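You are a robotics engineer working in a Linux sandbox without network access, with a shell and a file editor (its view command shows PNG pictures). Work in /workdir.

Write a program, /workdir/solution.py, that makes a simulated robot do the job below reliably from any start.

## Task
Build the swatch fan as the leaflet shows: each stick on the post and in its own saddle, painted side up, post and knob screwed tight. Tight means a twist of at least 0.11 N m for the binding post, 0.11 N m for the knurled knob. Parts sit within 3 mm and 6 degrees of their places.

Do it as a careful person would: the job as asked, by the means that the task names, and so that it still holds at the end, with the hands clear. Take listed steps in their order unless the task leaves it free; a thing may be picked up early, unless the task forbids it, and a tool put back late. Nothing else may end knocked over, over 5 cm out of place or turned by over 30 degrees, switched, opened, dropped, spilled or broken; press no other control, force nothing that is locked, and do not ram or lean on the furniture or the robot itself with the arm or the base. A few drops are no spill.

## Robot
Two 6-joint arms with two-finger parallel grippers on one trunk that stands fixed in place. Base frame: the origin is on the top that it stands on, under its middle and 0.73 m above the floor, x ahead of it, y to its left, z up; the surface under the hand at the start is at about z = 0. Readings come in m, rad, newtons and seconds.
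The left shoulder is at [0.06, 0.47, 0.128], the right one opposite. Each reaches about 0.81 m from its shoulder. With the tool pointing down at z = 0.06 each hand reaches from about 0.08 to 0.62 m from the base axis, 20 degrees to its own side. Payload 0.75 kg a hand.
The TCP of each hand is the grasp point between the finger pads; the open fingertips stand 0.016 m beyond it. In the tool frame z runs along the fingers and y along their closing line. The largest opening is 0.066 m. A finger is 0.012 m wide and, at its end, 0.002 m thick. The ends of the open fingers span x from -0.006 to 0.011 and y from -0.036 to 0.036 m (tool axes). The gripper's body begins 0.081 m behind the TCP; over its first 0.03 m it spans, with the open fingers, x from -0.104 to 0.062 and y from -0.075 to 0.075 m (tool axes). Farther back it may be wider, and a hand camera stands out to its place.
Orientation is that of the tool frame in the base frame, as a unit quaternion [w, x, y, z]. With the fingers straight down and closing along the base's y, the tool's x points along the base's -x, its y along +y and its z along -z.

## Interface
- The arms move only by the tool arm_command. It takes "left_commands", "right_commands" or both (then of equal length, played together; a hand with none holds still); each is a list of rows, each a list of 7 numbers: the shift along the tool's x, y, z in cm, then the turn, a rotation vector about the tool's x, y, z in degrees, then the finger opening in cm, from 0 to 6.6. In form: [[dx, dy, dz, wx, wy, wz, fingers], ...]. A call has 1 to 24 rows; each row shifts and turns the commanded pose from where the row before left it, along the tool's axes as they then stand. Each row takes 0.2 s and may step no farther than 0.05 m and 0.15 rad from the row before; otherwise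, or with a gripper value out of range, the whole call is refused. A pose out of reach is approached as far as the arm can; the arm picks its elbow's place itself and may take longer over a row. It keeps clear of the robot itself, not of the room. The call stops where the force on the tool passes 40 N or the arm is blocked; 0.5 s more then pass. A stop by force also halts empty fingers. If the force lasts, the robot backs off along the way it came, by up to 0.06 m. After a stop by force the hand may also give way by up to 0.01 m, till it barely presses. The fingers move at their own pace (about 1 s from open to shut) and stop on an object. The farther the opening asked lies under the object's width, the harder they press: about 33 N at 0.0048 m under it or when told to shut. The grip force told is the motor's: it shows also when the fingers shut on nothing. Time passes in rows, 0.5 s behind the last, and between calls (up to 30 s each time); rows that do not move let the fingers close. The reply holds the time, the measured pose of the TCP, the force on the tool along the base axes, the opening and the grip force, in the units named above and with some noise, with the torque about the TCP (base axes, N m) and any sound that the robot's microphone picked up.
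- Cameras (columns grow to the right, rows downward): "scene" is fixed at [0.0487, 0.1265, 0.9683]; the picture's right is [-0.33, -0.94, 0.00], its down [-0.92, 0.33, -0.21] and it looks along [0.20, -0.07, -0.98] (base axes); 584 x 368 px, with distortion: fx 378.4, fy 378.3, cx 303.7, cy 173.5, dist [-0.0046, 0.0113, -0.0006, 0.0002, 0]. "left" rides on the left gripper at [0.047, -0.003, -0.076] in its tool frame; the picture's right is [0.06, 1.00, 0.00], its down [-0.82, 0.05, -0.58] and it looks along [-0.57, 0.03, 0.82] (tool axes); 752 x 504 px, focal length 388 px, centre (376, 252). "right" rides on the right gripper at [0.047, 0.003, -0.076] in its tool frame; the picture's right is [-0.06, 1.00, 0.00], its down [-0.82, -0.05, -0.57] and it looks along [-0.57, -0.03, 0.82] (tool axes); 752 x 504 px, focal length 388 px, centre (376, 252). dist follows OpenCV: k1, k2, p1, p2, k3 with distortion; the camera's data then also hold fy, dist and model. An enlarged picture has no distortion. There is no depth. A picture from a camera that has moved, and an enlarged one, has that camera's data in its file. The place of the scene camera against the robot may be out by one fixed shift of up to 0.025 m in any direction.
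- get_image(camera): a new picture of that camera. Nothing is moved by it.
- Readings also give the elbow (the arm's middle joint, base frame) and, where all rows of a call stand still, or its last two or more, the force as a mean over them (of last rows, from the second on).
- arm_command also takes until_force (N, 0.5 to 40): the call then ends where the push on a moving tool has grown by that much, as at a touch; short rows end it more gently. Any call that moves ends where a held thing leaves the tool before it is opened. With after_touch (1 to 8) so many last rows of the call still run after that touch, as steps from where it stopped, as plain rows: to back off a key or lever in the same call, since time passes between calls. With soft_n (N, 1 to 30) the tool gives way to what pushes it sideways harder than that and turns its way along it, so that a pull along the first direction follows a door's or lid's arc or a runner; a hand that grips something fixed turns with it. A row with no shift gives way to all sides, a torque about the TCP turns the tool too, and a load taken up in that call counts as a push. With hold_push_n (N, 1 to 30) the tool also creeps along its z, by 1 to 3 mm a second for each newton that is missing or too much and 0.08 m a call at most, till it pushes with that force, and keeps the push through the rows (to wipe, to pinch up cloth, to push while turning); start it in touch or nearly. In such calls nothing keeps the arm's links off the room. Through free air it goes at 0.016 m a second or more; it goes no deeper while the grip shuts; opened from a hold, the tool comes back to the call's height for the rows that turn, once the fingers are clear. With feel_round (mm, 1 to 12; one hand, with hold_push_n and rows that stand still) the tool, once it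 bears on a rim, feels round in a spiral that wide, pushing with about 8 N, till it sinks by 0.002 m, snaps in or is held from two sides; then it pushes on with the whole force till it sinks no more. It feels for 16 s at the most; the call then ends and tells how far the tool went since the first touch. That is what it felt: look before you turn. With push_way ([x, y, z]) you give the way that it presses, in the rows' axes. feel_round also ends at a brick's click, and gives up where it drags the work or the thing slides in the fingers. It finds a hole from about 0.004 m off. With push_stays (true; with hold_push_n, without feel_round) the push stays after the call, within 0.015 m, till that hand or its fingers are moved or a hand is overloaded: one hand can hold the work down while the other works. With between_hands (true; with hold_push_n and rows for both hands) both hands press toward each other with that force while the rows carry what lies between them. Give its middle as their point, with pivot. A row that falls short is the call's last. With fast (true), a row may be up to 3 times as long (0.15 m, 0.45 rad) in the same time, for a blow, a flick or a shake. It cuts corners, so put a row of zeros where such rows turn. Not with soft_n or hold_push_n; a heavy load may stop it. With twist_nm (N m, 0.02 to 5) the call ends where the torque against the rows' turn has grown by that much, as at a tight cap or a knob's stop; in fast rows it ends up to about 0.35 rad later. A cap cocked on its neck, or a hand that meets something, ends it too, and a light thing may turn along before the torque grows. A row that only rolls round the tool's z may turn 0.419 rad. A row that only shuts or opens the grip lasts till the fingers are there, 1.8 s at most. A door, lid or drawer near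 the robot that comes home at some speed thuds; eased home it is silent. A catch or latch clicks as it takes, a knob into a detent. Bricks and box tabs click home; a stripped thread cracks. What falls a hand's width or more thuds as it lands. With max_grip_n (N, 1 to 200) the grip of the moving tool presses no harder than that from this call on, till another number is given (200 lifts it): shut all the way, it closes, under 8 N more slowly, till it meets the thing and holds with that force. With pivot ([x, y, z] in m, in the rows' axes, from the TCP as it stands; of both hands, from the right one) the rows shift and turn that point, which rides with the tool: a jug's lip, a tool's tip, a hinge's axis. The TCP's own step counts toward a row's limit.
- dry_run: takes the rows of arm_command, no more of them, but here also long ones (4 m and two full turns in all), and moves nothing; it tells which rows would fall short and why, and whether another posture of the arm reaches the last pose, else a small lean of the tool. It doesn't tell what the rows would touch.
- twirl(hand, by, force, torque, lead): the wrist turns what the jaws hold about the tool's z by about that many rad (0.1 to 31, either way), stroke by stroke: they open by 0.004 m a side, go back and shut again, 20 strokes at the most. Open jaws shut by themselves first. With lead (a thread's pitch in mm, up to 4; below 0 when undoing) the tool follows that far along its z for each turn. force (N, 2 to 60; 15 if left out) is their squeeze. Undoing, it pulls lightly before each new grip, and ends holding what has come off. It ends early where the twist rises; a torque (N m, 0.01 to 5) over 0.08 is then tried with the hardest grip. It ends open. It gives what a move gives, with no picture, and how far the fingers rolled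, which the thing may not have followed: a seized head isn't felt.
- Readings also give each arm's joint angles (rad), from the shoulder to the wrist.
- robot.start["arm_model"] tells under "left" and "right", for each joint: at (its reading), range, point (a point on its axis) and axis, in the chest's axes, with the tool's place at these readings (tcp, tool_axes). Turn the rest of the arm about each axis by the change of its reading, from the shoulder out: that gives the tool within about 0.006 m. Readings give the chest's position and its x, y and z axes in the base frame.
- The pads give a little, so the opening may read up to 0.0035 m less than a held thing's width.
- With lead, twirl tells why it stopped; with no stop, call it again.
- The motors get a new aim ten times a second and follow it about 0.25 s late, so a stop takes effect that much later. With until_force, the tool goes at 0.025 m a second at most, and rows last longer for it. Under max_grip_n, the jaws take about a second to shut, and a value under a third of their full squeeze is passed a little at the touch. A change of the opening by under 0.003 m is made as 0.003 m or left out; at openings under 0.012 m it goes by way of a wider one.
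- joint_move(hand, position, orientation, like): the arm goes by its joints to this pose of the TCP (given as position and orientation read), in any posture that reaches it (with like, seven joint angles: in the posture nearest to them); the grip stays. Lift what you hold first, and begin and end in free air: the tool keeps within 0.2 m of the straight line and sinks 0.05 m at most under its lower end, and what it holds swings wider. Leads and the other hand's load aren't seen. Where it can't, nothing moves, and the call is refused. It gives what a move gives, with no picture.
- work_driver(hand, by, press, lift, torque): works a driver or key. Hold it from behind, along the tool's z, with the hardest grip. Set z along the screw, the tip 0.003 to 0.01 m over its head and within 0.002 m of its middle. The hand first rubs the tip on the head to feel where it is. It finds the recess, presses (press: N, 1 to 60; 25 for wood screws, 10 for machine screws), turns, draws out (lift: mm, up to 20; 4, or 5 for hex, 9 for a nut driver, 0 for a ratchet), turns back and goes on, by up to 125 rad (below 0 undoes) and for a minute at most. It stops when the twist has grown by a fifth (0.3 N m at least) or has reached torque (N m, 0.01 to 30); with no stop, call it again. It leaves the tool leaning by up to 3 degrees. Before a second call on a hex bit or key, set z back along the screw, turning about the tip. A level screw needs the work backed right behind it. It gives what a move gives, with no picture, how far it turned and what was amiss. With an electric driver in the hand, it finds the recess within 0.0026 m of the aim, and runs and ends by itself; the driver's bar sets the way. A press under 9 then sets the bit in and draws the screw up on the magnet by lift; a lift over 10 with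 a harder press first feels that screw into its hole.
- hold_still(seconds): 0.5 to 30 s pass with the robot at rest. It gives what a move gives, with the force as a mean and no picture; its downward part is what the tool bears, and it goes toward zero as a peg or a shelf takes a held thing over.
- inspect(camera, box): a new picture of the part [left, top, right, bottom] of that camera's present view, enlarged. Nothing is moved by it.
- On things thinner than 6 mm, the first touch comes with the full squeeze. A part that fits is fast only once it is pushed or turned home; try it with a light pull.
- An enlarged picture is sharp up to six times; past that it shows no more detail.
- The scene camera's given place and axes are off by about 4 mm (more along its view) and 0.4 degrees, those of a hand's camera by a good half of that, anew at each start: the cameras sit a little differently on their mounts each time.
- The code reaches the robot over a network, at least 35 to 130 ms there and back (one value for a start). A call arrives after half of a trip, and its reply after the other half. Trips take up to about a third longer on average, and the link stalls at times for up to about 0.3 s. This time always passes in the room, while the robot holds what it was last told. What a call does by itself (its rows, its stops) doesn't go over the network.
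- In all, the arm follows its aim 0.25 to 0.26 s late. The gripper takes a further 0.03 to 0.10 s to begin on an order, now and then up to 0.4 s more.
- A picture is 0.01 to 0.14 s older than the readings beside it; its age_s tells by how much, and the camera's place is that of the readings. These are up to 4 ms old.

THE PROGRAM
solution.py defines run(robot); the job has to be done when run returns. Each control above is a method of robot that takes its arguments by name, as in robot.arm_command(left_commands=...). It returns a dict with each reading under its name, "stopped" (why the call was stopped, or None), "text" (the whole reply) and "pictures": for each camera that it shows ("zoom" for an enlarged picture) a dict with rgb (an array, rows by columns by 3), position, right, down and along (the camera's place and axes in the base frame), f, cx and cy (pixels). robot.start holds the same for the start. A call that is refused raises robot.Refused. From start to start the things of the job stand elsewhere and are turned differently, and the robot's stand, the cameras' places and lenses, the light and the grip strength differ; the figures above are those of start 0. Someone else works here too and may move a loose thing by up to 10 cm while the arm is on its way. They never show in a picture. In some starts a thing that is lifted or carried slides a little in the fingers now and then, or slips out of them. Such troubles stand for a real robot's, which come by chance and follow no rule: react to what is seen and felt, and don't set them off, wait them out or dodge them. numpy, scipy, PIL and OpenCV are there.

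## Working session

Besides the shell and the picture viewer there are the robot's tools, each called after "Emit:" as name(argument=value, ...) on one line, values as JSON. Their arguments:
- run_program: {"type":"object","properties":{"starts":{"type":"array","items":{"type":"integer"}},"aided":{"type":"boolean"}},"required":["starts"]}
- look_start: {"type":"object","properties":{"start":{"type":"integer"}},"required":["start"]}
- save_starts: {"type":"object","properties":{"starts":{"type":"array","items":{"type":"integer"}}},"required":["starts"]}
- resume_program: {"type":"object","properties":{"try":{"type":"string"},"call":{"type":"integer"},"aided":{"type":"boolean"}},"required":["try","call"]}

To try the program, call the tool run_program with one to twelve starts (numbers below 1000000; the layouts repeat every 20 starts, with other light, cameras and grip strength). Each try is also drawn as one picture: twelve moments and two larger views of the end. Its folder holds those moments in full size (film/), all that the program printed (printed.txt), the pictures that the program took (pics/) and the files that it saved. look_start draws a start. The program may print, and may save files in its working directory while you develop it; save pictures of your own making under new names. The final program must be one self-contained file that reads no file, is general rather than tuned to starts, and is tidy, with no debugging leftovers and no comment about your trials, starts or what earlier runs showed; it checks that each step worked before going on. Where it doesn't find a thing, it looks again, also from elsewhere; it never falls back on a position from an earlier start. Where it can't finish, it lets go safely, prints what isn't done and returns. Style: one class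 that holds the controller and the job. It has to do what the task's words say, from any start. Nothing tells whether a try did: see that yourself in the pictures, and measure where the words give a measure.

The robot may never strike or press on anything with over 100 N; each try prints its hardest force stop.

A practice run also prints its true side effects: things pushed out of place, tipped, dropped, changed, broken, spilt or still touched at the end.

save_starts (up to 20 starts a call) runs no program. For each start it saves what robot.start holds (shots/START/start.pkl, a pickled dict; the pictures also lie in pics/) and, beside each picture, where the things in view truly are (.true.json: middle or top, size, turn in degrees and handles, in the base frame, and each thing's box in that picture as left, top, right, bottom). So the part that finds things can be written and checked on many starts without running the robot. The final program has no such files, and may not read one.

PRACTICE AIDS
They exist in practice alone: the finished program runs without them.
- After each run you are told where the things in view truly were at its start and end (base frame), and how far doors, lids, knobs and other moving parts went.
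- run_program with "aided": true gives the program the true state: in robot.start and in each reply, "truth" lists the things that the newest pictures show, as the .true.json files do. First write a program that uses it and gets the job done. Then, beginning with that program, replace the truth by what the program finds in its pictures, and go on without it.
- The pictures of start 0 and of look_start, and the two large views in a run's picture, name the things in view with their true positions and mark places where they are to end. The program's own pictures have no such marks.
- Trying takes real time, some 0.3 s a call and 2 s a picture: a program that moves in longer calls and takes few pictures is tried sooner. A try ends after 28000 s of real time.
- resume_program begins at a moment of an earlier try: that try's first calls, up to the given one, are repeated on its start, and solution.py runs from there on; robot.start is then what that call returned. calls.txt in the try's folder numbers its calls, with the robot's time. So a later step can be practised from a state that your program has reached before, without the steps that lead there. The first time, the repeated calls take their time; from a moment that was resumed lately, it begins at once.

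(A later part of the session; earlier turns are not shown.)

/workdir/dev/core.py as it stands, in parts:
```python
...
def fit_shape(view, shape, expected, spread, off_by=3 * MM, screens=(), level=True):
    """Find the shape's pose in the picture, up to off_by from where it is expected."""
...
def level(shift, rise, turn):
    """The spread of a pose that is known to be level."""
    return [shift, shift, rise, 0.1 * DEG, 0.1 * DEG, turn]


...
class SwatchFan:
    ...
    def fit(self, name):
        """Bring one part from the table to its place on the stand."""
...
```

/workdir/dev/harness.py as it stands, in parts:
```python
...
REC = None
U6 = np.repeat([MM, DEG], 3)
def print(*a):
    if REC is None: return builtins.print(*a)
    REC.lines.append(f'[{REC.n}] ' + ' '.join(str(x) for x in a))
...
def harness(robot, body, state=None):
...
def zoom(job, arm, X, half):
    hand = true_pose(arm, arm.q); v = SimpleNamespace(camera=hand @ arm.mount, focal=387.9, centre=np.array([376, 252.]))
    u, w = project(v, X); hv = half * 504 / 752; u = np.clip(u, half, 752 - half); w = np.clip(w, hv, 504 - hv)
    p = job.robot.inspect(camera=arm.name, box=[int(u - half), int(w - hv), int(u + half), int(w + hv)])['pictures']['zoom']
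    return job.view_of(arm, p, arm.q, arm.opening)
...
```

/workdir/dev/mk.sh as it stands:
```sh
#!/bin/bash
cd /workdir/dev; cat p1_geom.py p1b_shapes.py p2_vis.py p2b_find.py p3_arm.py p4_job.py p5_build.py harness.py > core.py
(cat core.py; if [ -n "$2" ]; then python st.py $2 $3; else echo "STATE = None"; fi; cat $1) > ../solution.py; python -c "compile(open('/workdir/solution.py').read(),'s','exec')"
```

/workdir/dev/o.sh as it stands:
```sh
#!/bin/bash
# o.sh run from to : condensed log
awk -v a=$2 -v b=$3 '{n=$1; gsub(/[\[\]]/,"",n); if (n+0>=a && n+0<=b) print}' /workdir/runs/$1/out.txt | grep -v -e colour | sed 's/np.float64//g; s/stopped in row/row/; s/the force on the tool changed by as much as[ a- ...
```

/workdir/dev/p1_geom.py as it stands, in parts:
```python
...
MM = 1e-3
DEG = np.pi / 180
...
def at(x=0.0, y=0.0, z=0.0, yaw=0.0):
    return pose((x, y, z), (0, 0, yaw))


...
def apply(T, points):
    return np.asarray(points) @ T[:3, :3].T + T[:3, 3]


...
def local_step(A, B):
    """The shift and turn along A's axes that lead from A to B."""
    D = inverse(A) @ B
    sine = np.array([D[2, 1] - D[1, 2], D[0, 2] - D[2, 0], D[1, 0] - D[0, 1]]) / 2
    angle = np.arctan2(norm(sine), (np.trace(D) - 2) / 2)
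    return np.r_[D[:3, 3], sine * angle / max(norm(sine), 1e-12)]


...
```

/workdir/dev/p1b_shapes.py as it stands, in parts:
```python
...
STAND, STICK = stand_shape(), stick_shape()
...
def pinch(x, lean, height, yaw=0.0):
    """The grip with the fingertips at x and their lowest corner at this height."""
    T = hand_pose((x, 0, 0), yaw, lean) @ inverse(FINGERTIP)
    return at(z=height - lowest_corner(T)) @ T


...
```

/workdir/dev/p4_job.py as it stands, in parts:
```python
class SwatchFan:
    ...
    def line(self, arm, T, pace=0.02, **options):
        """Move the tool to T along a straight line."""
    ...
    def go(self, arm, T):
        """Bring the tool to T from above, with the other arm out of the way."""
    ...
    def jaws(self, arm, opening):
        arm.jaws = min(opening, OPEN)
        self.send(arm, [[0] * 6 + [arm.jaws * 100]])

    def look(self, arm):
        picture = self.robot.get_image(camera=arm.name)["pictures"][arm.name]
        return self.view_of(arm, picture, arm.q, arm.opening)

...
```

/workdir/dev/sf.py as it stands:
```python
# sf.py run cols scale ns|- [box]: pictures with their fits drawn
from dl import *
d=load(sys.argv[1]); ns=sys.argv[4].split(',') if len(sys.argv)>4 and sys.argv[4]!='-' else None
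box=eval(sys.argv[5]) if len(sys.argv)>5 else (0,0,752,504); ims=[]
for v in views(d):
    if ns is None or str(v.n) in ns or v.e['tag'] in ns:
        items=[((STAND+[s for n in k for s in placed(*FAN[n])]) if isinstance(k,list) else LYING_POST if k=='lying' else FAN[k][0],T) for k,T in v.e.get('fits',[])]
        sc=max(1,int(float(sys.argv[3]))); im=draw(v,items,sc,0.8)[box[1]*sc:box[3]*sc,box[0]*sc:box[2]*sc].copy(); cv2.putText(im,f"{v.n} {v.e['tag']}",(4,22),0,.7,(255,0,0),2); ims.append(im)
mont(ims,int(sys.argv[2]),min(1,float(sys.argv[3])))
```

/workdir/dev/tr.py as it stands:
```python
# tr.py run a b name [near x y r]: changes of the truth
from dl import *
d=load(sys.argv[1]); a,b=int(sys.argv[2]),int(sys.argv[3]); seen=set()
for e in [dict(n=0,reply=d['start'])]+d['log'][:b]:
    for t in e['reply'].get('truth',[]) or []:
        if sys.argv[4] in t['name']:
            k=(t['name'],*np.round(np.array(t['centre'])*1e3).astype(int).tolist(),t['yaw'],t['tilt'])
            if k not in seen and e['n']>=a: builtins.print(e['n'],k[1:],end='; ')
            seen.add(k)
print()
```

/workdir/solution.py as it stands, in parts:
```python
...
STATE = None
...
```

Emit:
run_program(starts=[100,101,102,106,107,108,109,111,112,113,114,117], aided=true)

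```text
start 100: the program ran to its end; ended at 1008 s after 765 calls; force stops 0; side effects: none; picture: runs/033_start100/film.png
truly, at the start (base frame, m): swatch stick middle [0.25, -0.165, 0.018], turned -74.0 degrees; swatch stick middle [0.35, 0.322, 0.018], turned 83.0 degrees; swatch stick middle [0.352, -0.138, 0.018], turned -74.0 degrees; swatch stick middle [0.245, 0.333, 0.018], turned 83.0 degrees; swatch stick middle [0.181, -0.184, 0.018], turned -76.0 degrees; swatch stick middle [0.384, 0.319, 0.018], turned 84.0 degrees; swatch stick middle [0.282, -0.157, 0.018], turned -76.0 degrees; swatch stick middle [0.279, 0.329, 0.018], turned 84.0 degrees; swatch stick middle [0.216, -0.175, 0.018], turned -75.0 degrees; swatch stick middle [0.417, 0.316, 0.018], turned 85.0 degrees; swatch stick middle [0.313, 0.326, 0.018], turned 85.0 degrees; swatch stick middle [0.317, -0.148, 0.018], turned -75.0 degrees; spacer collar middle [0.435, 0.037, 0.005], turned -106.0 degrees; binding post middle [0.14, 0.286, 0.009], turned 63.0 degrees; knurled knob middle [0.415, 0.192, 0.007], turned 21.0 degrees; stick rest middle [0.331, 0.322, 0.008], turned -96.0 degrees
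truly, at the end (base frame, m): swatch stick middle [0.263, 0.13, 0.027], turned 71.0 degrees; swatch stick middle [0.275, 0.123, 0.03], turned 57.0 degrees; swatch stick middle [0.286, 0.113, 0.033], turned 42.0 degrees; swatch stick middle [0.294, 0.102, 0.036], turned 28.0 degrees; swatch stick middle [0.3, 0.089, 0.039], turned 15.0 degrees; swatch stick middle [0.302, 0.074, 0.042], turned 1.0 degrees; swatch stick middle [0.3, 0.06, 0.045], turned -13.0 degrees; swatch stick middle [0.295, 0.046, 0.048], turned -27.0 degrees; swatch stick middle [0.287, 0.034, 0.051], turned -41.0 degrees; swatch stick middle [0.277, 0.024, 0.055], turned -56.0 degrees; swatch stick middle [0.263, 0.018, 0.058], turned -69.0 degrees; swatch stick middle [0.25, 0.014, 0.061], turned -83.0 degrees; spacer collar middle [0.242, 0.074, 0.064], turned -133.0 degrees; binding post middle [0.242, 0.073, 0.046], turned -98.0 degrees; knurled knob middle [0.242, 0.073, 0.078], turned -23.0 degrees; open polish bottle middle [0.269, -0.35, 0.033], turned -78.0 degrees
built 15 [] [] calls 765 cpu 61

start 101: the program ran to its end; ended at 1190 s after 860 calls; force stops 0; side effects: none; picture: runs/033_start101/film.png
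truly, at the start (base frame, m): swatch stick middle [0.235, -0.277, 0.018], turned -89.0 degrees; swatch stick middle [0.245, 0.166, 0.018], turned 73.0 degrees; swatch stick middle [0.34, -0.277, 0.018], turned -89.0 degrees; swatch stick middle [0.144, 0.195, 0.018], turned 73.0 degrees; swatch stick middle [0.163, -0.278, 0.018], turned -91.0 degrees; swatch stick middle [0.278, 0.157, 0.018], turned 74.0 degrees; swatch stick middle [0.268, -0.277, 0.018], turned -91.0 degrees; swatch stick middle [0.176, 0.186, 0.018], turned 74.0 degrees; swatch stick middle [0.199, -0.278, 0.018], turned -90.0 degrees; swatch stick middle [0.31, 0.148, 0.018], turned 75.0 degrees; swatch stick middle [0.209, 0.176, 0.018], turned 75.0 degrees; swatch stick middle [0.304, -0.277, 0.018], turned -90.0 degrees; spacer collar middle [0.093, -0.017, 0.005], turned 171.0 degrees; binding post middle [0.143, -0.064, 0.008], turned 117.0 degrees; knurled knob middle [0.141, -0.152, 0.007], turned -3.0 degrees; stick rest middle [0.251, -0.275, 0.008], turned -90.0 degrees
truly, at the end (base frame, m): swatch stick middle [0.251, 0.019, 0.027], turned 82.0 degrees; swatch stick middle [0.266, 0.015, 0.03], turned 67.0 degrees; swatch stick middle [0.278, 0.008, 0.033], turned 53.0 degrees; swatch stick middle [0.289, -0.002, 0.036], turned 38.0 degrees; swatch stick middle [0.297, -0.015, 0.039], turned 25.0 degrees; swatch stick middle [0.301, -0.029, 0.042], turned 11.0 degrees; swatch stick middle [0.302, -0.043, 0.045], turned -3.0 degrees; swatch stick middle [0.299, -0.058, 0.048], turned -17.0 degrees; swatch stick middle [0.293, -0.07, 0.051], turned -31.0 degrees; swatch stick middle [0.285, -0.083, 0.055], turned -46.0 degrees; swatch stick middle [0.273, -0.091, 0.058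], turned -59.0 degrees; swatch stick middle [0.259, -0.097, 0.061], turned -73.0 degrees; spacer collar middle [0.241, -0.04, 0.064], turned -23.0 degrees; binding post middle [0.242, -0.04, 0.046], turned -103.0 degrees; knurled knob middle [0.242, -0.04, 0.078], turned -27.0 degrees; open polish bottle middle [0.269, -0.45, 0.033], turned -78.0 degrees
built 15 [] [] calls 860 cpu 77

start 102: the program ran to its end; ended at 1367 s after 855 calls; force stops 1, the hardest at 46 N; side effects: none; picture: runs/033_start102/film.png
truly, at the start (base frame, m): swatch stick middle [0.194, -0.277, 0.018], turned -90.0 degrees; swatch stick middle [0.198, 0.176, 0.018], turned 67.0 degrees; swatch stick middle [0.299, -0.278, 0.018], turned -90.0 degrees; swatch stick middle [0.1, 0.214, 0.018], turned 67.0 degrees; swatch stick middle [0.122, -0.276, 0.018], turned -92.0 degrees; swatch stick middle [0.229, 0.163, 0.018], turned 68.0 degrees; swatch stick middle [0.227, -0.277, 0.018], turned -92.0 degrees; swatch stick middle [0.132, 0.202, 0.018], turned 68.0 degrees; swatch stick middle [0.158, -0.276, 0.018], turned -91.0 degrees; swatch stick middle [0.261, 0.15, 0.018], turned 69.0 degrees; swatch stick middle [0.163, 0.189, 0.018], turned 69.0 degrees; swatch stick middle [0.263, -0.278, 0.018], turned -91.0 degrees; spacer collar middle [0.119, -0.02, 0.005], turned -75.0 degrees; binding post middle [0.281, -0.153, 0.009], turned 124.0 degrees; knurled knob middle [0.33, 0.02, 0.007], turned 18.0 degrees; leaflet middle [0.525, 0.042, 0.133], turned -99.0 degrees
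truly, at the end (base frame, m): swatch stick middle [0.211, 0.026, 0.027], turned 74.0 degrees; swatch stick middle [0.225, 0.02, 0.03], turned 60.0 degrees; swatch stick middle [0.236, 0.012, 0.033], turned 47.0 degrees; swatch stick middle [0.245, 0.001, 0.036], turned 33.0 degrees; swatch stick middle [0.252, -0.012, 0.039], turned 18.0 degrees; swatch stick middle [0.255, -0.027, 0.042], turned 5.0 degrees; swatch stick middle [0.254, -0.041, 0.045], turned -9.0 degrees; swatch stick middle [0.25, -0.056, 0.048], turned -23.0 degrees; swatch stick middle [0.243, -0.068, 0.052], turned -38.0 degrees; swatch stick middle [0.346, 0.091, 0.003], turned -59.0 degrees; swatch stick middle [0.232, -0.079, 0.055], turned -51.0 degrees; swatch stick middle [0.263, -0.278, 0.018], turned -91.0 degrees; spacer collar middle [0.119, -0.02, 0.005], turned -75.0 degrees; binding post middle [0.195, -0.032, 0.046], turned -106.0 degrees; knurled knob middle [0.371, -0.031, 0.007], turned 17.0 degrees; header sign middle [0.355, -0.445, 0.064], turned -90.0 degrees
built 11 ['red', 'orange', 'yellow', 'green', 'teal', 'blue', 'purple', 'pink', 'brown', 'grey', 'white', 'black'] ['[259] the knob is not where it was', '[613] row 2 (right hand): the force on the tool passed its l', '[662] the white is not where it was', '[708] the white is not where it was', '[756] the white is not where it was', '[802] the white is not where it was', '[847] the white is not where it was'] calls 855 cpu 123

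start 106: the program ran to its end; ended at 858 s after 443 calls; force stops 0; side effects: none; picture: runs/033_start106/film.png
truly, at the start (base frame, m): swatch stick middle [0.201, -0.225, 0.018], turned -79.0 degrees; swatch stick middle [0.211, 0.254, 0.018], turned 90.0 degrees; swatch stick middle [0.305, -0.207, 0.018], turned -79.0 degrees; swatch stick middle [0.106, 0.253, 0.018], turned 90.0 degrees; swatch stick middle [0.13, -0.237, 0.018], turned -81.0 degrees; swatch stick middle [0.245, 0.255, 0.018], turned 91.0 degrees; swatch stick middle [0.234, -0.219, 0.018], turned -81.0 degrees; swatch stick middle [0.14, 0.253, 0.018], turned 91.0 degrees; swatch stick middle [0.166, -0.231, 0.018], turned -80.0 degrees; swatch stick middle [0.279, 0.255, 0.018], turned 92.0 degrees; swatch stick middle [0.174, 0.254, 0.018], turned 92.0 degrees; swatch stick middle [0.269, -0.213, 0.018], turned -80.0 degrees; spacer collar middle [0.334, -0.004, 0.005], turned 18.0 degrees; binding post middle [0.354, 0.344, 0.009], turned -67.0 degrees; knurled knob middle [0.126, -0.11, 0.007], turned -10.0 degrees; leaflet middle [0.533, -0.075, 0.133], turned -85.0 degrees
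truly, at the end (base frame, m): swatch stick middle [0.213, -0.218, 0.015], turned -85.0 degrees; swatch stick middle [0.211, 0.254, 0.018], turned 90.0 degrees; swatch stick middle [0.305, -0.207, 0.018], turned -79.0 degrees; swatch stick middle [0.106, 0.253, 0.018], turned 90.0 degrees; swatch stick middle [0.13, -0.237, 0.018], turned -81.0 degrees; swatch stick middle [0.245, 0.255, 0.018], turned 91.0 degrees; swatch stick middle [0.234, -0.219, 0.018], turned -81.0 degrees; swatch stick middle [0.14, 0.253, 0.018], turned 91.0 degrees; swatch stick middle [0.166, -0.231, 0.018], turned -80.0 degrees; swatch stick middle [0.279, 0.255, 0.018], turned 92.0 degrees; swatch stick middle [0.174, 0.254, 0.018], turned 92.0 degrees; swatch stick middle [0.269, -0.213, 0.018], turned -80.0 degrees; spacer collar middle [0.074, 0.118, 0.005], turned 8.0 degrees; binding post middle [0.194, 0.018, 0.046], turned -46.0 degrees; knurled knob middle [0.126, -0.11, 0.007], turned -10.0 degrees; header sign middle [0.355, -0.395, 0.064], turned -90.0 degrees
built 1 ['red', 'orange', 'yellow', 'green', 'teal', 'blue', 'purple', 'pink', 'brown', 'grey', 'white', 'black'] ['[238] row 2 (right hand): the held thing left the tool; the ', '[277] the red is out of reach', '[315] the red is out of reach', '[355] the red is out of reach', '[395] the red is out of reach', '[435] the red is out of reach'] calls 443 cpu 77

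start 107: the program ran to its end; ended at 1237 s after 927 calls; force stops 0; side effects: none; picture: runs/033_start107/film.png
truly, at the start (base frame, m): swatch stick middle [0.235, -0.214, 0.018], turned -78.0 degrees; swatch stick middle [0.232, 0.273, 0.018], turned 89.0 degrees; swatch stick middle [0.338, -0.195, 0.018], turned -78.0 degrees; swatch stick middle [0.127, 0.274, 0.018], turned 89.0 degrees; swatch stick middle [0.164, -0.228, 0.018], turned -80.0 degrees; swatch stick middle [0.265, 0.273, 0.018], turned 90.0 degrees; swatch stick middle [0.267, -0.208, 0.018], turned -80.0 degrees; swatch stick middle [0.16, 0.274, 0.018], turned 90.0 degrees; swatch stick middle [0.199, -0.221, 0.018], turned -79.0 degrees; swatch stick middle [0.299, 0.273, 0.018], turned 91.0 degrees; swatch stick middle [0.194, 0.273, 0.018], turned 91.0 degrees; swatch stick middle [0.303, -0.202, 0.018], turned -79.0 degrees; spacer collar middle [0.333, 0.045, 0.005], turned 167.0 degrees; binding post middle [0.087, 0.053, 0.009], turned 165.0 degrees; knurled knob middle [0.247, -0.107, 0.007], turned -5.0 degrees; leaflet middle [0.486, 0.075, 0.133], turned -92.0 degrees
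truly, at the end (base frame, m): swatch stick middle [0.201, 0.07, 0.027], turned 80.0 degrees; swatch stick middle [0.216, 0.065, 0.03], turned 66.0 degrees; swatch stick middle [0.228, 0.057, 0.033], turned 51.0 degrees; swatch stick middle [0.238, 0.047, 0.036], turned 37.0 degrees; swatch stick middle [0.246, 0.035, 0.039], turned 23.0 degrees; swatch stick middle [0.25, 0.02, 0.042], turned 10.0 degrees; swatch stick middle [0.251, 0.006, 0.045], turned -4.0 degrees; swatch stick middle [0.247, -0.009, 0.048], turned -18.0 degrees; swatch stick middle [0.241, -0.022, 0.051], turned -32.0 degrees; swatch stick middle [0.232, -0.033, 0.055], turned -46.0 degrees; swatch stick middle [0.221, -0.041, 0.058], turned -60.0 degrees; swatch stick middle [0.206, -0.047, 0.061], turned -74.0 degrees; binding post middle [0.19, 0.01, 0.046], turned 143.0 degrees; knurled knob middle [0.19, 0.01, 0.078], turned -24.0 degrees; header sign middle [0.355, -0.395, 0.064], turned -90.0 degrees; open polish bottle middle [0.219, -0.4, 0.033], turned -78.0 degrees
built 15 [] [] calls 927 cpu 87

start 108: the program ran to its end; ended at 1079 s after 803 calls; force stops 0; side effects: none; picture: runs/033_start108/film.png
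truly, at the start (base frame, m): swatch stick middle [0.192, -0.183, 0.018], turned -97.0 degrees; swatch stick middle [0.329, 0.203, 0.018], turned 84.0 degrees; swatch stick middle [0.296, -0.197, 0.018], turned -97.0 degrees; swatch stick middle [0.224, 0.212, 0.018], turned 84.0 degrees; swatch stick middle [0.121, -0.174, 0.018], turned -99.0 degrees; swatch stick middle [0.363, 0.201, 0.018], turned 85.0 degrees; swatch stick middle [0.225, -0.187, 0.018], turned -99.0 degrees; swatch stick middle [0.258, 0.209, 0.018], turned 85.0 degrees; swatch stick middle [0.156, -0.178, 0.018], turned -98.0 degrees; swatch stick middle [0.397, 0.198, 0.018], turned 86.0 degrees; swatch stick middle [0.292, 0.206, 0.018], turned 86.0 degrees; swatch stick middle [0.261, -0.192, 0.018], turned -98.0 degrees; spacer collar middle [0.468, 0.313, 0.005], turned -65.0 degrees; binding post middle [0.139, -0.023, 0.009], turned -134.0 degrees; knurled knob middle [0.356, -0.153, 0.007], turned -65.0 degrees; fan stand middle [0.275, 0.015, 0.032], turned -90.0 degrees
truly, at the end (base frame, m): swatch stick middle [0.246, 0.066, 0.027], turned 84.0 degrees; swatch stick middle [0.261, 0.062, 0.03], turned 69.0 degrees; swatch stick middle [0.273, 0.055, 0.033], turned 56.0 degrees; swatch stick middle [0.284, 0.045, 0.036], turned 42.0 degrees; swatch stick middle [0.293, 0.033, 0.039], turned 27.0 degrees; swatch stick middle [0.298, 0.021, 0.042], turned 14.0 degrees; swatch stick middle [0.299, 0.006, 0.045], turned 0.0 degrees; swatch stick middle [0.298, -0.009, 0.048], turned -14.0 degrees; swatch stick middle [0.292, -0.023, 0.051], turned -28.0 degrees; swatch stick middle [0.284, -0.034, 0.055], turned -42.0 degrees; swatch stick middle [0.273, -0.044, 0.058], turned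 -56.0 degrees; swatch stick middle [0.26, -0.05, 0.061], turned -70.0 degrees; spacer collar middle [0.24, 0.006, 0.064], turned 173.0 degrees; binding post middle [0.24, 0.006, 0.046], turned 106.0 degrees; knurled knob middle [0.24, 0.006, 0.078], turned -106.0 degrees; open polish bottle middle [0.269, -0.4, 0.033], turned -78.0 degrees
built 15 [] [] calls 803 cpu 68

start 109: the program ran to its end; ended at 1125 s after 836 calls; force stops 0; side effects: none; picture: runs/033_start109/film.png
truly, at the start (base frame, m): swatch stick middle [0.224, -0.194, 0.018], turned -70.0 degrees; swatch stick middle [0.229, 0.244, 0.018], turned 89.0 degrees; swatch stick middle [0.323, -0.159, 0.018], turned -70.0 degrees; swatch stick middle [0.124, 0.244, 0.018], turned 89.0 degrees; swatch stick middle [0.156, -0.217, 0.018], turned -72.0 degrees; swatch stick middle [0.263, 0.244, 0.018], turned 90.0 degrees; swatch stick middle [0.255, -0.183, 0.018], turned -72.0 degrees; swatch stick middle [0.158, 0.244, 0.018], turned 90.0 degrees; swatch stick middle [0.19, -0.205, 0.018], turned -71.0 degrees; swatch stick middle [0.297, 0.244, 0.018], turned 91.0 degrees; swatch stick middle [0.192, 0.244, 0.018], turned 91.0 degrees; swatch stick middle [0.289, -0.171, 0.018], turned -71.0 degrees; spacer collar middle [0.385, -0.049, 0.005], turned 153.0 degrees; binding post middle [0.342, 0.148, 0.008], turned 37.0 degrees; knurled knob middle [0.016, -0.102, 0.007], turned -158.0 degrees; leaflet middle [0.54, -0.1, 0.133], turned -91.0 degrees
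truly, at the end (base frame, m): swatch stick middle [0.196, 0.065, 0.027], turned 83.0 degrees; swatch stick middle [0.21, 0.061, 0.03], turned 70.0 degrees; swatch stick middle [0.223, 0.054, 0.033], turned 55.0 degrees; swatch stick middle [0.234, 0.045, 0.036], turned 42.0 degrees; swatch stick middle [0.242, 0.032, 0.039], turned 27.0 degrees; swatch stick middle [0.247, 0.018, 0.042], turned 13.0 degrees; swatch stick middle [0.249, 0.005, 0.045], turned -1.0 degrees; swatch stick middle [0.247, -0.011, 0.048], turned -15.0 degrees; swatch stick middle [0.242, -0.024, 0.051], turned -29.0 degrees; swatch stick middle [0.233, -0.035, 0.055], turned -42.0 degrees; swatch stick middle [0.221, -0.045, 0.058], turned -57.0 degrees; swatch stick middle [0.209, -0.051, 0.061], turned -70.0 degrees; spacer collar middle [0.189, 0.005, 0.064], turned -161.0 degrees; binding post middle [0.189, 0.005, 0.046], turned 10.0 degrees; knurled knob middle [0.189, 0.005, 0.078], turned -18.0 degrees; header sign middle [0.355, -0.395, 0.064], turned -90.0 degrees
built 15 [] [] calls 836 cpu 68

start 111: the program ran to its end; ended at 1126 s after 815 calls; force stops 0; side effects: none; picture: runs/033_start111/film.png
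truly, at the start (base frame, m): swatch stick middle [0.252, -0.169, 0.018], turned -88.0 degrees; swatch stick middle [0.208, 0.269, 0.018], turned 86.0 degrees; swatch stick middle [0.357, -0.167, 0.018], turned -88.0 degrees; swatch stick middle [0.103, 0.275, 0.018], turned 86.0 degrees; swatch stick middle [0.18, -0.171, 0.018], turned -90.0 degrees; swatch stick middle [0.242, 0.267, 0.018], turned 87.0 degrees; swatch stick middle [0.285, -0.168, 0.018], turned -90.0 degrees; swatch stick middle [0.137, 0.273, 0.018], turned 87.0 degrees; swatch stick middle [0.216, -0.17, 0.018], turned -89.0 degrees; swatch stick middle [0.276, 0.265, 0.018], turned 88.0 degrees; swatch stick middle [0.171, 0.271, 0.018], turned 88.0 degrees; swatch stick middle [0.321, -0.167, 0.018], turned -89.0 degrees; spacer collar middle [0.116, 0.037, 0.005], turned -62.0 degrees; binding post middle [0.416, 0.177, 0.008], turned 139.0 degrees; knurled knob middle [0.329, 0.09, 0.007], turned -1.0 degrees; stick rest middle [0.269, -0.167, 0.008], turned -89.0 degrees
truly, at the end (base frame, m): swatch stick middle [0.211, 0.081, 0.027], turned 70.0 degrees; swatch stick middle [0.225, 0.073, 0.03], turned 56.0 degrees; swatch stick middle [0.236, 0.064, 0.033], turned 42.0 degrees; swatch stick middle [0.244, 0.052, 0.036], turned 28.0 degrees; swatch stick middle [0.25, 0.039, 0.039], turned 14.0 degrees; swatch stick middle [0.251, 0.024, 0.042], turned 0.0 degrees; swatch stick middle [0.249, 0.01, 0.045], turned -14.0 degrees; swatch stick middle [0.244, -0.004, 0.048], turned -28.0 degrees; swatch stick middle [0.236, -0.015, 0.051], turned -42.0 degrees; swatch stick middle [0.225, -0.025, 0.055], turned -55.0 degrees; swatch stick middle [0.212, -0.032, 0.058], turned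 -70.0 degrees; swatch stick middle [0.198, -0.035, 0.061], turned -84.0 degrees; spacer collar middle [0.191, 0.025, 0.064], turned -7.0 degrees; binding post middle [0.191, 0.024, 0.046], turned 49.0 degrees; knurled knob middle [0.191, 0.024, 0.078], turned 51.0 degrees; header sign middle [0.355, -0.395, 0.064], turned -90.0 degrees
built 15 [] [] calls 815 cpu 62

start 112: the program ran to its end; ended at 1091 s after 876 calls; force stops 0; side effects: none; picture: runs/033_start112/film.png
truly, at the start (base frame, m): swatch stick middle [0.197, -0.243, 0.018], turned -85.0 degrees; swatch stick middle [0.215, 0.164, 0.018], turned 103.0 degrees; swatch stick middle [0.302, -0.235, 0.018], turned -85.0 degrees; swatch stick middle [0.113, 0.138, 0.018], turned 103.0 degrees; swatch stick middle [0.126, -0.248, 0.018], turned -87.0 degrees; swatch stick middle [0.247, 0.172, 0.018], turned 104.0 degrees; swatch stick middle [0.23, -0.24, 0.018], turned -87.0 degrees; swatch stick middle [0.146, 0.146, 0.018], turned 104.0 degrees; swatch stick middle [0.161, -0.245, 0.018], turned -86.0 degrees; swatch stick middle [0.28, 0.181, 0.018], turned 105.0 degrees; swatch stick middle [0.179, 0.154, 0.018], turned 105.0 degrees; swatch stick middle [0.266, -0.238, 0.018], turned -86.0 degrees; spacer collar middle [0.149, -0.069, 0.005], turned -164.0 degrees; binding post middle [0.169, 0.271, 0.009], turned -10.0 degrees; knurled knob middle [0.403, -0.011, 0.007], turned -80.0 degrees; fan stand middle [0.275, -0.035, 0.032], turned -90.0 degrees
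truly, at the end (base frame, m): swatch stick middle [0.252, 0.019, 0.027], turned 80.0 degrees; swatch stick middle [0.266, 0.015, 0.03], turned 66.0 degrees; swatch stick middle [0.277, 0.008, 0.033], turned 53.0 degrees; swatch stick middle [0.288, -0.002, 0.036], turned 38.0 degrees; swatch stick middle [0.296, -0.015, 0.039], turned 25.0 degrees; swatch stick middle [0.3, -0.029, 0.042], turned 11.0 degrees; swatch stick middle [0.301, -0.042, 0.045], turned -3.0 degrees; swatch stick middle [0.298, -0.057, 0.048], turned -18.0 degrees; swatch stick middle [0.292, -0.07, 0.051], turned -31.0 degrees; swatch stick middle [0.283, -0.082, 0.055], turned -45.0 degrees; swatch stick middle [0.272, -0.091, 0.058], turned -59.0 degrees; swatch stick middle [0.259, -0.097, 0.061], turned -73.0 degrees; spacer collar middle [0.242, -0.04, 0.064], turned 156.0 degrees; binding post middle [0.241, -0.039, 0.046], turned 61.0 degrees; knurled knob middle [0.241, -0.039, 0.078], turned -64.0 degrees; open polish bottle middle [0.269, -0.45, 0.033], turned -78.0 degrees
built 15 [] [] calls 876 cpu 67

start 113: the program ran to its end; ended at 1083 s after 809 calls; force stops 0; side effects: none; picture: runs/033_start113/film.png
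truly, at the start (base frame, m): swatch stick middle [0.29, -0.25, 0.018], turned -91.0 degrees; swatch stick middle [0.328, 0.182, 0.018], turned 89.0 degrees; swatch stick middle [0.395, -0.253, 0.018], turned -91.0 degrees; swatch stick middle [0.223, 0.182, 0.018], turned 89.0 degrees; swatch stick middle [0.218, -0.247, 0.018], turned -93.0 degrees; swatch stick middle [0.362, 0.182, 0.018], turned 90.0 degrees; swatch stick middle [0.323, -0.251, 0.018], turned -93.0 degrees; swatch stick middle [0.257, 0.182, 0.018], turned 90.0 degrees; swatch stick middle [0.254, -0.248, 0.018], turned -92.0 degrees; swatch stick middle [0.396, 0.182, 0.018], turned 91.0 degrees; swatch stick middle [0.291, 0.182, 0.018], turned 91.0 degrees; swatch stick middle [0.359, -0.252, 0.018], turned -92.0 degrees; spacer collar middle [0.513, -0.239, 0.005], turned 70.0 degrees; binding post middle [0.144, 0.107, 0.008], turned 71.0 degrees; knurled knob middle [0.125, -0.087, 0.007], turned 50.0 degrees; stick rest middle [0.307, -0.248, 0.008], turned -92.0 degrees
truly, at the end (base frame, m): swatch stick middle [0.252, 0.02, 0.027], turned 78.0 degrees; swatch stick middle [0.266, 0.015, 0.03], turned 64.0 degrees; swatch stick middle [0.278, 0.008, 0.033], turned 50.0 degrees; swatch stick middle [0.288, -0.003, 0.036], turned 36.0 degrees; swatch stick middle [0.295, -0.016, 0.039], turned 22.0 degrees; swatch stick middle [0.299, -0.03, 0.042], turned 8.0 degrees; swatch stick middle [0.3, -0.045, 0.045], turned -6.0 degrees; swatch stick middle [0.296, -0.059, 0.048], turned -20.0 degrees; swatch stick middle [0.289, -0.072, 0.051], turned -33.0 degrees; swatch stick middle [0.28, -0.083, 0.055], turned -48.0 degrees; swatch stick middle [0.269, -0.091, 0.058], turned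 -61.0 degrees; swatch stick middle [0.254, -0.097, 0.061], turned -75.0 degrees; spacer collar middle [0.24, -0.038, 0.064], turned 50.0 degrees; binding post middle [0.24, -0.039, 0.046], turned 124.0 degrees; knurled knob middle [0.24, -0.039, 0.078], turned 39.0 degrees; open polish bottle middle [0.269, -0.45, 0.033], turned -78.0 degrees
built 15 [] [] calls 809 cpu 65

start 114: the program ran to its end; ended at 1057 s after 797 calls; force stops 0; side effects: none; picture: runs/033_start114/film.png
truly, at the start (base frame, m): swatch stick middle [0.305, -0.128, 0.018], turned -101.0 degrees; swatch stick middle [0.342, 0.288, 0.018], turned 78.0 degrees; swatch stick middle [0.408, -0.149, 0.018], turned -101.0 degrees; swatch stick middle [0.239, 0.308, 0.018], turned 78.0 degrees; swatch stick middle [0.235, -0.113, 0.018], turned -103.0 degrees; swatch stick middle [0.375, 0.282, 0.018], turned 79.0 degrees; swatch stick middle [0.338, -0.134, 0.018], turned -103.0 degrees; swatch stick middle [0.272, 0.302, 0.018], turned 79.0 degrees; swatch stick middle [0.27, -0.121, 0.018], turned -102.0 degrees; swatch stick middle [0.408, 0.275, 0.018], turned 80.0 degrees; swatch stick middle [0.305, 0.295, 0.018], turned 80.0 degrees; swatch stick middle [0.373, -0.142, 0.018], turned -102.0 degrees; spacer collar middle [0.366, 0.089, 0.005], turned -158.0 degrees; binding post middle [0.148, 0.197, 0.009], turned 76.0 degrees; knurled knob middle [0.448, 0.163, 0.007], turned 161.0 degrees; stick rest middle [0.322, -0.129, 0.008], turned -102.0 degrees
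truly, at the end (base frame, m): swatch stick middle [0.26, 0.129, 0.027], turned 73.0 degrees; swatch stick middle [0.274, 0.122, 0.03], turned 59.0 degrees; swatch stick middle [0.285, 0.113, 0.033], turned 45.0 degrees; swatch stick middle [0.293, 0.101, 0.036], turned 31.0 degrees; swatch stick middle [0.299, 0.088, 0.039], turned 16.0 degrees; swatch stick middle [0.301, 0.073, 0.042], turned 2.0 degrees; swatch stick middle [0.301, 0.059, 0.045], turned -12.0 degrees; swatch stick middle [0.296, 0.045, 0.048], turned -26.0 degrees; swatch stick middle [0.288, 0.033, 0.051], turned -39.0 degrees; swatch stick middle [0.277, 0.023, 0.055], turned -54.0 degrees; swatch stick middle [0.265, 0.016, 0.058], turned -67.0 degrees; swatch stick middle [0.251, 0.012, 0.061], turned -81.0 degrees; spacer collar middle [0.242, 0.071, 0.064], turned 58.0 degrees; binding post middle [0.242, 0.071, 0.046], turned 65.0 degrees; knurled knob middle [0.242, 0.071, 0.078], turned 117.0 degrees; open polish bottle middle [0.269, -0.35, 0.033], turned -78.0 degrees
built 15 [] [] calls 797 cpu 65

start 117: the program ran to its end; ended at 1384 s after 977 calls; force stops 0; side effects: none; picture: runs/033_start117/film.png
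truly, at the start (base frame, m): swatch stick middle [0.251, -0.19, 0.018], turned -88.0 degrees; swatch stick middle [0.25, 0.204, 0.018], turned 79.0 degrees; swatch stick middle [0.356, -0.188, 0.018], turned -88.0 degrees; swatch stick middle [0.146, 0.222, 0.018], turned 79.0 degrees; swatch stick middle [0.179, -0.192, 0.018], turned -90.0 degrees; swatch stick middle [0.283, 0.198, 0.018], turned 80.0 degrees; swatch stick middle [0.284, -0.19, 0.018], turned -90.0 degrees; swatch stick middle [0.18, 0.216, 0.018], turned 80.0 degrees; swatch stick middle [0.215, -0.191, 0.018], turned -89.0 degrees; swatch stick middle [0.316, 0.192, 0.018], turned 81.0 degrees; swatch stick middle [0.213, 0.21, 0.018], turned 81.0 degrees; swatch stick middle [0.32, -0.189, 0.018], turned -89.0 degrees; spacer collar middle [0.117, 0.048, 0.005], turned 149.0 degrees; binding post middle [0.348, 0.084, 0.009], turned 62.0 degrees; knurled knob middle [0.072, -0.081, 0.007], turned -42.0 degrees; stick rest middle [0.267, -0.188, 0.008], turned -89.0 degrees
truly, at the end (base frame, m): swatch stick middle [0.213, 0.08, 0.027], turned 70.0 degrees; swatch stick middle [0.226, 0.074, 0.03], turned 56.0 degrees; swatch stick middle [0.237, 0.065, 0.033], turned 42.0 degrees; swatch stick middle [0.246, 0.052, 0.036], turned 28.0 degrees; swatch stick middle [0.25, 0.038, 0.039], turned 14.0 degrees; swatch stick middle [0.252, 0.024, 0.042], turned 0.0 degrees; swatch stick middle [0.251, 0.01, 0.045], turned -14.0 degrees; swatch stick middle [0.245, -0.004, 0.048], turned -28.0 degrees; swatch stick middle [0.237, -0.016, 0.051], turned -42.0 degrees; swatch stick middle [0.226, -0.026, 0.055], turned -56.0 degrees; swatch stick middle [0.213, -0.033, 0.058], turned -70.0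 degrees; swatch stick middle [0.199, -0.036, 0.061], turned -84.0 degrees; spacer collar middle [0.192, 0.024, 0.064], turned -99.0 degrees; binding post middle [0.193, 0.024, 0.046], turned -13.0 degrees; knurled knob middle [0.193, 0.024, 0.078], turned -56.0 degrees; header sign middle [0.355, -0.395, 0.064], turned -90.0 degrees
built 15 [] ['[689] row 1 (left hand): the held thing left the tool; the c'] calls 977 cpu 85
```

```bash
cd /workdir/dev; ./o.sh 033_start102 575 665 190 | cut -c1-190; python tr.py 033_start102 575 680 stick
```

```text
[580] locate grey 0.71 247 [-0.75 0.47 0.11 -0. -0. 0.19] [0.41 0.17 1.07] z 14.7
[582] locate grey 0.71 308 [-0.21 -0.1 0.42 0. -0.01 -0.04] [0.38 0.16 0.76] z 15.1
[585] gripped grey 0.015 [-1.11 0.54 0.62 -0.09 0.01 -0.04]
[591] fan 0.53 1607 [ 0.1 0.79 0.53 -0.02 0.02 -0.25]
[591] sight grey 0.51 slid [-0.03 0.18 -0.19 -0.15 -0.2 -0.57] rel [ 0.15 -0.34 12.02 -0.12 -0.39 -0.42]
[594] fan 0.53 1627 [-0.08 0.27 -0.37 -0.07 0.05 -0.09]
[594] sight grey 0.54 slid [ 0.09 0. -0.18 -0.11 -0.05 -0.01] rel [-0.09 -0.45 1.88 -0.04 0. -0.01]
[596] fan 0.53 1653 [-0. -0. 0.03 -0.07 0.03 0.03]
[596] sight grey 0.54 slid [ 0.03 -0. -0.07 -0.06 -0.03 0.01] rel [ 0.5 -0.64 -3.45 -0.02 0.03 -0.05]
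[598] fan 0.53 1666 [ 0.01 0.24 0.09 -0.05 0.01 -0. ]
[598] sight grey 0.55 slid [ 0.03 -0.01 0. -0.08 0.01 0.01] rel [-0.21 -0.19 -6.94 0. 0.22 -0.03]
[600] fan 0.53 1675 [-0.14 -0.34 -0.32 -0.05 -0. -0.06]
[600] sight grey 0.54 slid [ 0.03 0.01 -0.06 -0.1 -0.12 -0.01] rel [-0.24 -0.14 -9.26 -0.18 -0.21 -0.03]
[602] fan 0.54 1691 [ 0.07 -0.01 -0.21 -0.04 -0.01 0.01]
[602] sight grey 0.57 slid [-0.02 -0.01 -0.03 -0.05 -0.04 0. ] rel [ -0.14 0.14 -13.79 -0.01 0.06 -0.04]
[604] fan 0.49 1653 [-0.21 -0.42 0.46 0.03 -0.02 0.09]
[604] sight grey 0.62 slid [ 0.03 -0. 0. -0.07 0.04 0.01] rel [ 0.63 0. -25.37 -0.26 -0.3 -0.15]
[608] fan 0.57 2465 [ 0.47 0.27 -0.15 0.06 -0.06 0.01]
[608] place grey 0.64 [ 0.36 -0.53 -0.23 0.17 -0.41 0.21]
[608] plan white ('right', (17.9), 'lean', 0, 'place', array([191., -29., 59.]), -66, 'from', 4)
[608] plan white ('right', (21.0), 'lean', 0, 'place', array([ 111., -173., 0.]), 100, 'from', 4)
[613] stop: row 2 (right hand): the force on the tool passed its limit at 46 [-2.6, -1.8, 0.1] [0.03, -0.35, 0.14]
[613] Setback: row 2 (right hand): the force on the tool passed its limit at 46 N (the readings are from after the stop); the commanded pose is now the measured one
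[654] stock {'black': [258.0, -217.0, 15.0, -91, 0.69], 'white': [450.0, 135.0, 15.0, -95, 0.45], 'knob': [368.0, -32.0, -0.0, 0, 0.64], 'collar': [116.0, -17.0, -0.0, 0, 0.65]}
[654] plan white ('left', (19.3), 'lean', 0, 'place', array([191., -29., 59.]), -66, 'from', -95)
[654] plan white ('left', (22.0), 'lean', 0, 'place', array([ 94., -52., 0.]), -80, 'from', -95)
[660] locate white 0.46 305 [ 7.16 13.43 1.71 0. 0. 0.98] [0.68 0.31 1.53] z 17.0
[662] locate white 0.17 355 [-1.05 2.52 0.83 0. -0. -1.01] [1.55 0.49 2.53] z 17.8
[662] Setback: the white is not where it was
586 (163, 191, 42, 69.0, 0); 587 (163, 192, 115, 69.0, 0); 588 (232, -79, 115, -52.0, 0); 589 (232, -80, 96, -52.0, 0); 590 (232, -79, 95, -52.0, 0); 592 (233, -78, 84, -51.0, 0); 593 (232, -79, 85, -51.0, 0); 595 (232, -79, 79, -51.0, 0); 597 (232, -78, 76, -51.0, 0); 599 (243, -68, 52, -37.0, 1); 599 (232, -78, 74, -51.0, 0); 601 (232, -78, 69, -52.0, 0); 603 (243, -68, 51, -37.0, 1); 603 (233, -79, 58, -52.0, 0); 605 (232, -79, 55, -51.0, 1); 
```

```bash
cd /workdir/dev; ./o.sh 033_start106 225 280 900; python tr.py 033_start106 225 280 stick; python sf.py 033_start106 2 1 232,234,272,274
```

```text
[225] plan collar ('left', (39.3), 'lean', 0, 'place', array([195., 18., 60.]), -82, 'from', -80)
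[225] plan red ('right', (32.6), 'lean', 0, 'place', array([195., 18., 45.]), 75, 'from', -79)
[230] locate red 0.73 250 [-1.35 0.42 0.28 0. -0. 0.17] [0.41 0.16 0.86] z 15.4
[232] locate red 0.74 302 [ 0.17 0.16 0.27 0. -0. -0.12] [0.4 0.16 0.73] z 15.7
[235] gripped red 0.0148 [-0.81 -0.62 0.17 0.06 -0.07 -0.06]
[237] SOUND ['heard: thud', 'row 2 (right hand): the held thing left the tool; the commanded pose is now the measured one']
[238] stop: row 2 (right hand): the held thing left the tool; the commanded [0.5, 0.9, 0.1] [-0.1, -0.04, -0.04]
[238] Setback: row 2 (right hand): the held thing left the tool; the commanded pose is now the measured one
[277] stock {'black': [262.0, -153.0, 15.0, -80, 0.69], 'brown': [159.0, -171.0, 15.0, -80, 0.69], 'blue': [247.0, 197.0, 15.0, 91, 0.68], 'white': [175.0, 195.0, 15.0, 92, 0.68], 'teal': [124.0, -176.0, 15.0, -81, 0.67], 'orange': [212.0, 196.0, 15.0, 91, 0.67], 'red': [210.0, -157.0, 15.0, -84, 0.67], 'purple': [228.0, -159.0, 15.0, -81, 0.66], 'yellow': [297.0, -147.0, 15.0, -79, 0.65], 'grey': [281.0, 196.0, 15.0, 92, 0.63], 'pink': [141.0, 195.0, 15.0, 91, 0.63], 'green': [106.0, 194.0, 15.0, 90, 0.63], 'collar': [75.0, 119.0, -0.0, 0, 0.63], 'knob': [129.0, -109.0, -0.0, 0, 0.61]}
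[277] plan red False
[277] plan red False
[277] Setback: the red is out of reach
236 (201, -226, 42, -79.0, 0); 237 (213, -218, 15, -85.0, 180); 
```

View /workdir/tmp/m.png

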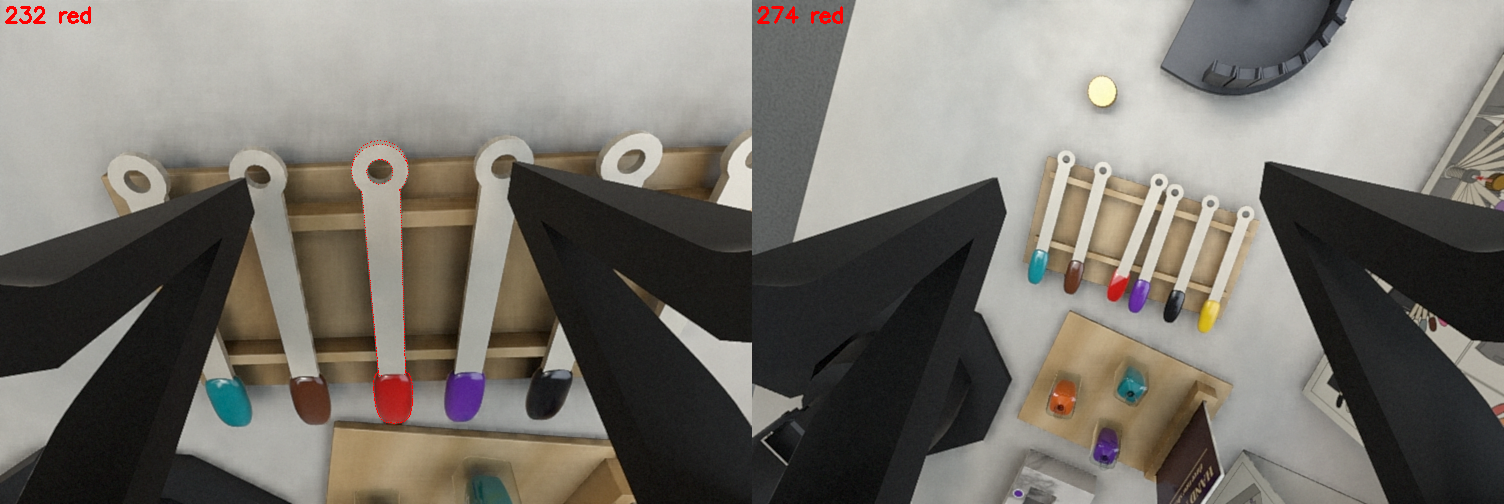

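```bash
cd /workdir/dev; ./o.sh 033_start117 675 735 150 | grep -v stock; python tr.py 033_start117 680 735 stick; ./o.sh 033_start102 1 575 900 | grep -e stock -e "plan white" -e Setb -e "set down"
```

```text
[678] locate white 0.71 219 [-1.48 -0.05 1.71 -0. -0. -0.08] [0.3 0.19 0.82] z 16.4
[680] locate white 0.75 226 [ 0.1 0.14 0.26 -0. -0. -0. ] [0.27 0.17 1.19] z 16.7
[685] gripped white 0.0148 [-0.26 0.11 0.24 0.05 0. -0.2 ]
[688] SOUND ['heard: thud', 'row 1 (left hand): the held thing left the tool; the commanded pose is now the measured one']
[689] stop: row 1 (left hand): the held thing left the tool; the commanded p [-0.4, -1.1, 0.1] [-0.01, -0.06, 0.0]
[689] Setback: row 1 (left hand): the held thing left the tool; the commanded pose is now the measured one
[728] plan white False
[728] plan white ('left', (33.6), 'lean', 0, 'place', array([ 64., 268., 0.]), -80, 'from', 77)
[734] locate white 0.71 163 [-0.77 -0.31 0.58 -0. -0. -0.06] [1.36 0.26 1.72] z 15.4
686 (214, 210, 42, 81.0, 0); 687 (212, 196, 23, 78.0, 8); 688 (213, 198, 18, 78.0, 0); 
[79] stock {'blue': [205.0, 109.0, 15.0, 68, 0.69], 'black': [260.0, -217.0, 15.0, -91, 0.68], 'white': [140.0, 135.0, 14.0, 69, 0.68], 'brown': [153.0, -215.0, 15.0, -91, 0.68], 'orange': [172.0, 122.0, 15.0, 67, 0.68], 'purple': [224.0, -217.0, 15.0, -92, 0.68], 'red': [189.0, -217.0, 15.0, -90, 0.68], 'yellow': [296.0, -218.0, 15.0, -90, 0.67], 'teal': [118.0, -214.0, 15.0, -92, 0.66], 'pink': [107.0, 149.0, 15.0, 68, 0.66], 'grey': [238.0, 95.0, 15.0, 69, 0.65], 'green': [75.0, 162.0, 15.0, 67, 0.58], 'knob': [326.0, 20.0, -0.0, 0, 0.66], 'collar': [116.0, -17.0, 0.0, 0, 0.65], 'post': [311.0, -148.0, 0.0, -175, 0.58]}
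[104] set down [ 1.65 3.25 1.7 0.83 -0.56 -0.59]
[129] set down [ 0.22 0.62 -0.74 0.61 -0.26 0.13]
[250] set down [-0.41 -0.84 0.38 -0.21 0.05 -0.12]
[259] Setback: the knob is not where it was
[299] stock {'blue': [205.0, 109.0, 15.0, 68, 0.69], 'black': [258.0, -218.0, 15.0, -91, 0.69], 'orange': [173.0, 122.0, 15.0, 67, 0.69], 'brown': [153.0, -215.0, 16.0, -91, 0.68], 'grey': [140.0, 135.0, 15.0, 69, 0.68], 'purple': [223.0, -217.0, 15.0, -92, 0.68], 'green': [75.0, 162.0, 15.0, 67, 0.68], 'red': [188.0, -215.0, 15.0, -90, 0.68], 'teal': [118.0, -214.0, 15.0, -92, 0.67], 'yellow': [294.0, -219.0, 15.0, -90, 0.67], 'pink': [108.0, 149.0, 15.0, 68, 0.66], 'white': [514.0, -139.0, 15.0, 4, 0.43], 'knob': [366.0, -29.0, 0.0, -1, 0.64], 'collar': [116.0, -18.0, -0.0, 0, 0.66]}
```

```bash
cd /workdir/dev; cat st.py; cat > e13.py <<'E'
def body(job, rec):
    job.jaws(job.arms[0], job.arms[0].jaws)
    arm = job.arms[1]
    T = job.loose['red'].T
    for x, yaw, lean in ((0, 0, 0), (55, 0, 0), (75, np.pi, 0)):
        for h in (50, 25):
            job.go(arm, at(z=h * MM) @ T @ pinch(x * MM, lean * DEG, 0.2 * MM, yaw)) if h == 50 else job.line(arm, at(z=h * MM) @ T @ pinch(x * MM, lean * DEG, 0.2 * MM, yaw))
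            v = job.look(arm); fit = fit_shape(v, STICK, T, level(5 * MM, 4 * MM, 4 * DEG), 6 * MM)
            REC.log[-1]['fits'] = [('red', fit.T)]; builtins.print(rec.n, round(fit.score, 2), local_step(T, fit.T) / U6)
        zoom(job, arm, apply(T, (0.105, 0.008, 0)), 90)
def run(robot): harness(robot, body, STATE)
E
./mk.sh e13.py 033_start106 red_fail1
```

```text
"""st.py run [mark] -> prints STATE line"""
import sys,pickle,zlib,base64
d=pickle.load(open(f'/workdir/runs/{sys.argv[1]}/log.pkl','rb'))
if len(sys.argv)>2: n,s=d['marks'][sys.argv[2]]
else: n,s=len(d['log']),pickle.dumps(d['state'])
sys.stderr.write(f'call {n}\n')
print('STATE =',repr(base64.b64encode(zlib.compress(s)).decode()))call 277
```

Emit:
resume_program(try="033_start106", call=277, aided=true)

```text
start 106: the program ran to its end; ended at 522 s after 26 calls; force stops 0; side effects: none; picture: runs/034_start106/film.png
truly, at the start (base frame, m): swatch stick middle [0.201, -0.225, 0.018], turned -79.0 degrees; swatch stick middle [0.211, 0.254, 0.018], turned 90.0 degrees; swatch stick middle [0.305, -0.207, 0.018], turned -79.0 degrees; swatch stick middle [0.106, 0.253, 0.018], turned 90.0 degrees; swatch stick middle [0.13, -0.237, 0.018], turned -81.0 degrees; swatch stick middle [0.245, 0.255, 0.018], turned 91.0 degrees; swatch stick middle [0.234, -0.219, 0.018], turned -81.0 degrees; swatch stick middle [0.14, 0.253, 0.018], turned 91.0 degrees; swatch stick middle [0.166, -0.231, 0.018], turned -80.0 degrees; swatch stick middle [0.279, 0.255, 0.018], turned 92.0 degrees; swatch stick middle [0.174, 0.254, 0.018], turned 92.0 degrees; swatch stick middle [0.269, -0.213, 0.018], turned -80.0 degrees; spacer collar middle [0.334, -0.004, 0.005], turned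 18.0 degrees; binding post middle [0.354, 0.344, 0.009], turned -67.0 degrees; knurled knob middle [0.126, -0.11, 0.007], turned -10.0 degrees; leaflet middle [0.533, -0.075, 0.133], turned -85.0 degrees
truly, at the end (base frame, m): swatch stick middle [0.213, -0.218, 0.015], turned -85.0 degrees; swatch stick middle [0.211, 0.254, 0.018], turned 90.0 degrees; swatch stick middle [0.305, -0.207, 0.018], turned -79.0 degrees; swatch stick middle [0.106, 0.253, 0.018], turned 90.0 degrees; swatch stick middle [0.13, -0.237, 0.018], turned -81.0 degrees; swatch stick middle [0.245, 0.255, 0.018], turned 91.0 degrees; swatch stick middle [0.234, -0.219, 0.018], turned -81.0 degrees; swatch stick middle [0.14, 0.253, 0.018], turned 91.0 degrees; swatch stick middle [0.166, -0.231, 0.018], turned -80.0 degrees; swatch stick middle [0.279, 0.255, 0.018], turned 92.0 degrees; swatch stick middle [0.174, 0.254, 0.018], turned 92.0 degrees; swatch stick middle [0.269, -0.213, 0.018], turned -80.0 degrees; spacer collar middle [0.074, 0.118, 0.005], turned 8.0 degrees; binding post middle [0.194, 0.018, 0.046], turned -46.0 degrees; knurled knob middle [0.126, -0.11, 0.007], turned -10.0 degrees; stick rest middle [0.217, -0.22, 0.008], turned -80.0 degrees
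6 0.72 [-1.39  1.41  0.33  0.    0.   -0.15]
8 0.73 [-1.28  1.26  0.68 -0.    0.   -0.14]
14 0.74 [-1.41  1.25  0.73  0.    0.   -0.1 ]
16 0.74 [-1.5   1.38  0.99  0.   -0.   -0.1 ]
23 0.71 [ 0.28  0.94  1.1   0.    0.   -0.09]
25 0.71 [ 1.04  1.    1.72  0.    0.   -0.11]
built 1 ['red', 'orange', 'yellow', 'green', 'teal', 'blue', 'purple', 'pink', 'brown', 'grey', 'white', 'black'] [] calls 26 cpu 1
```

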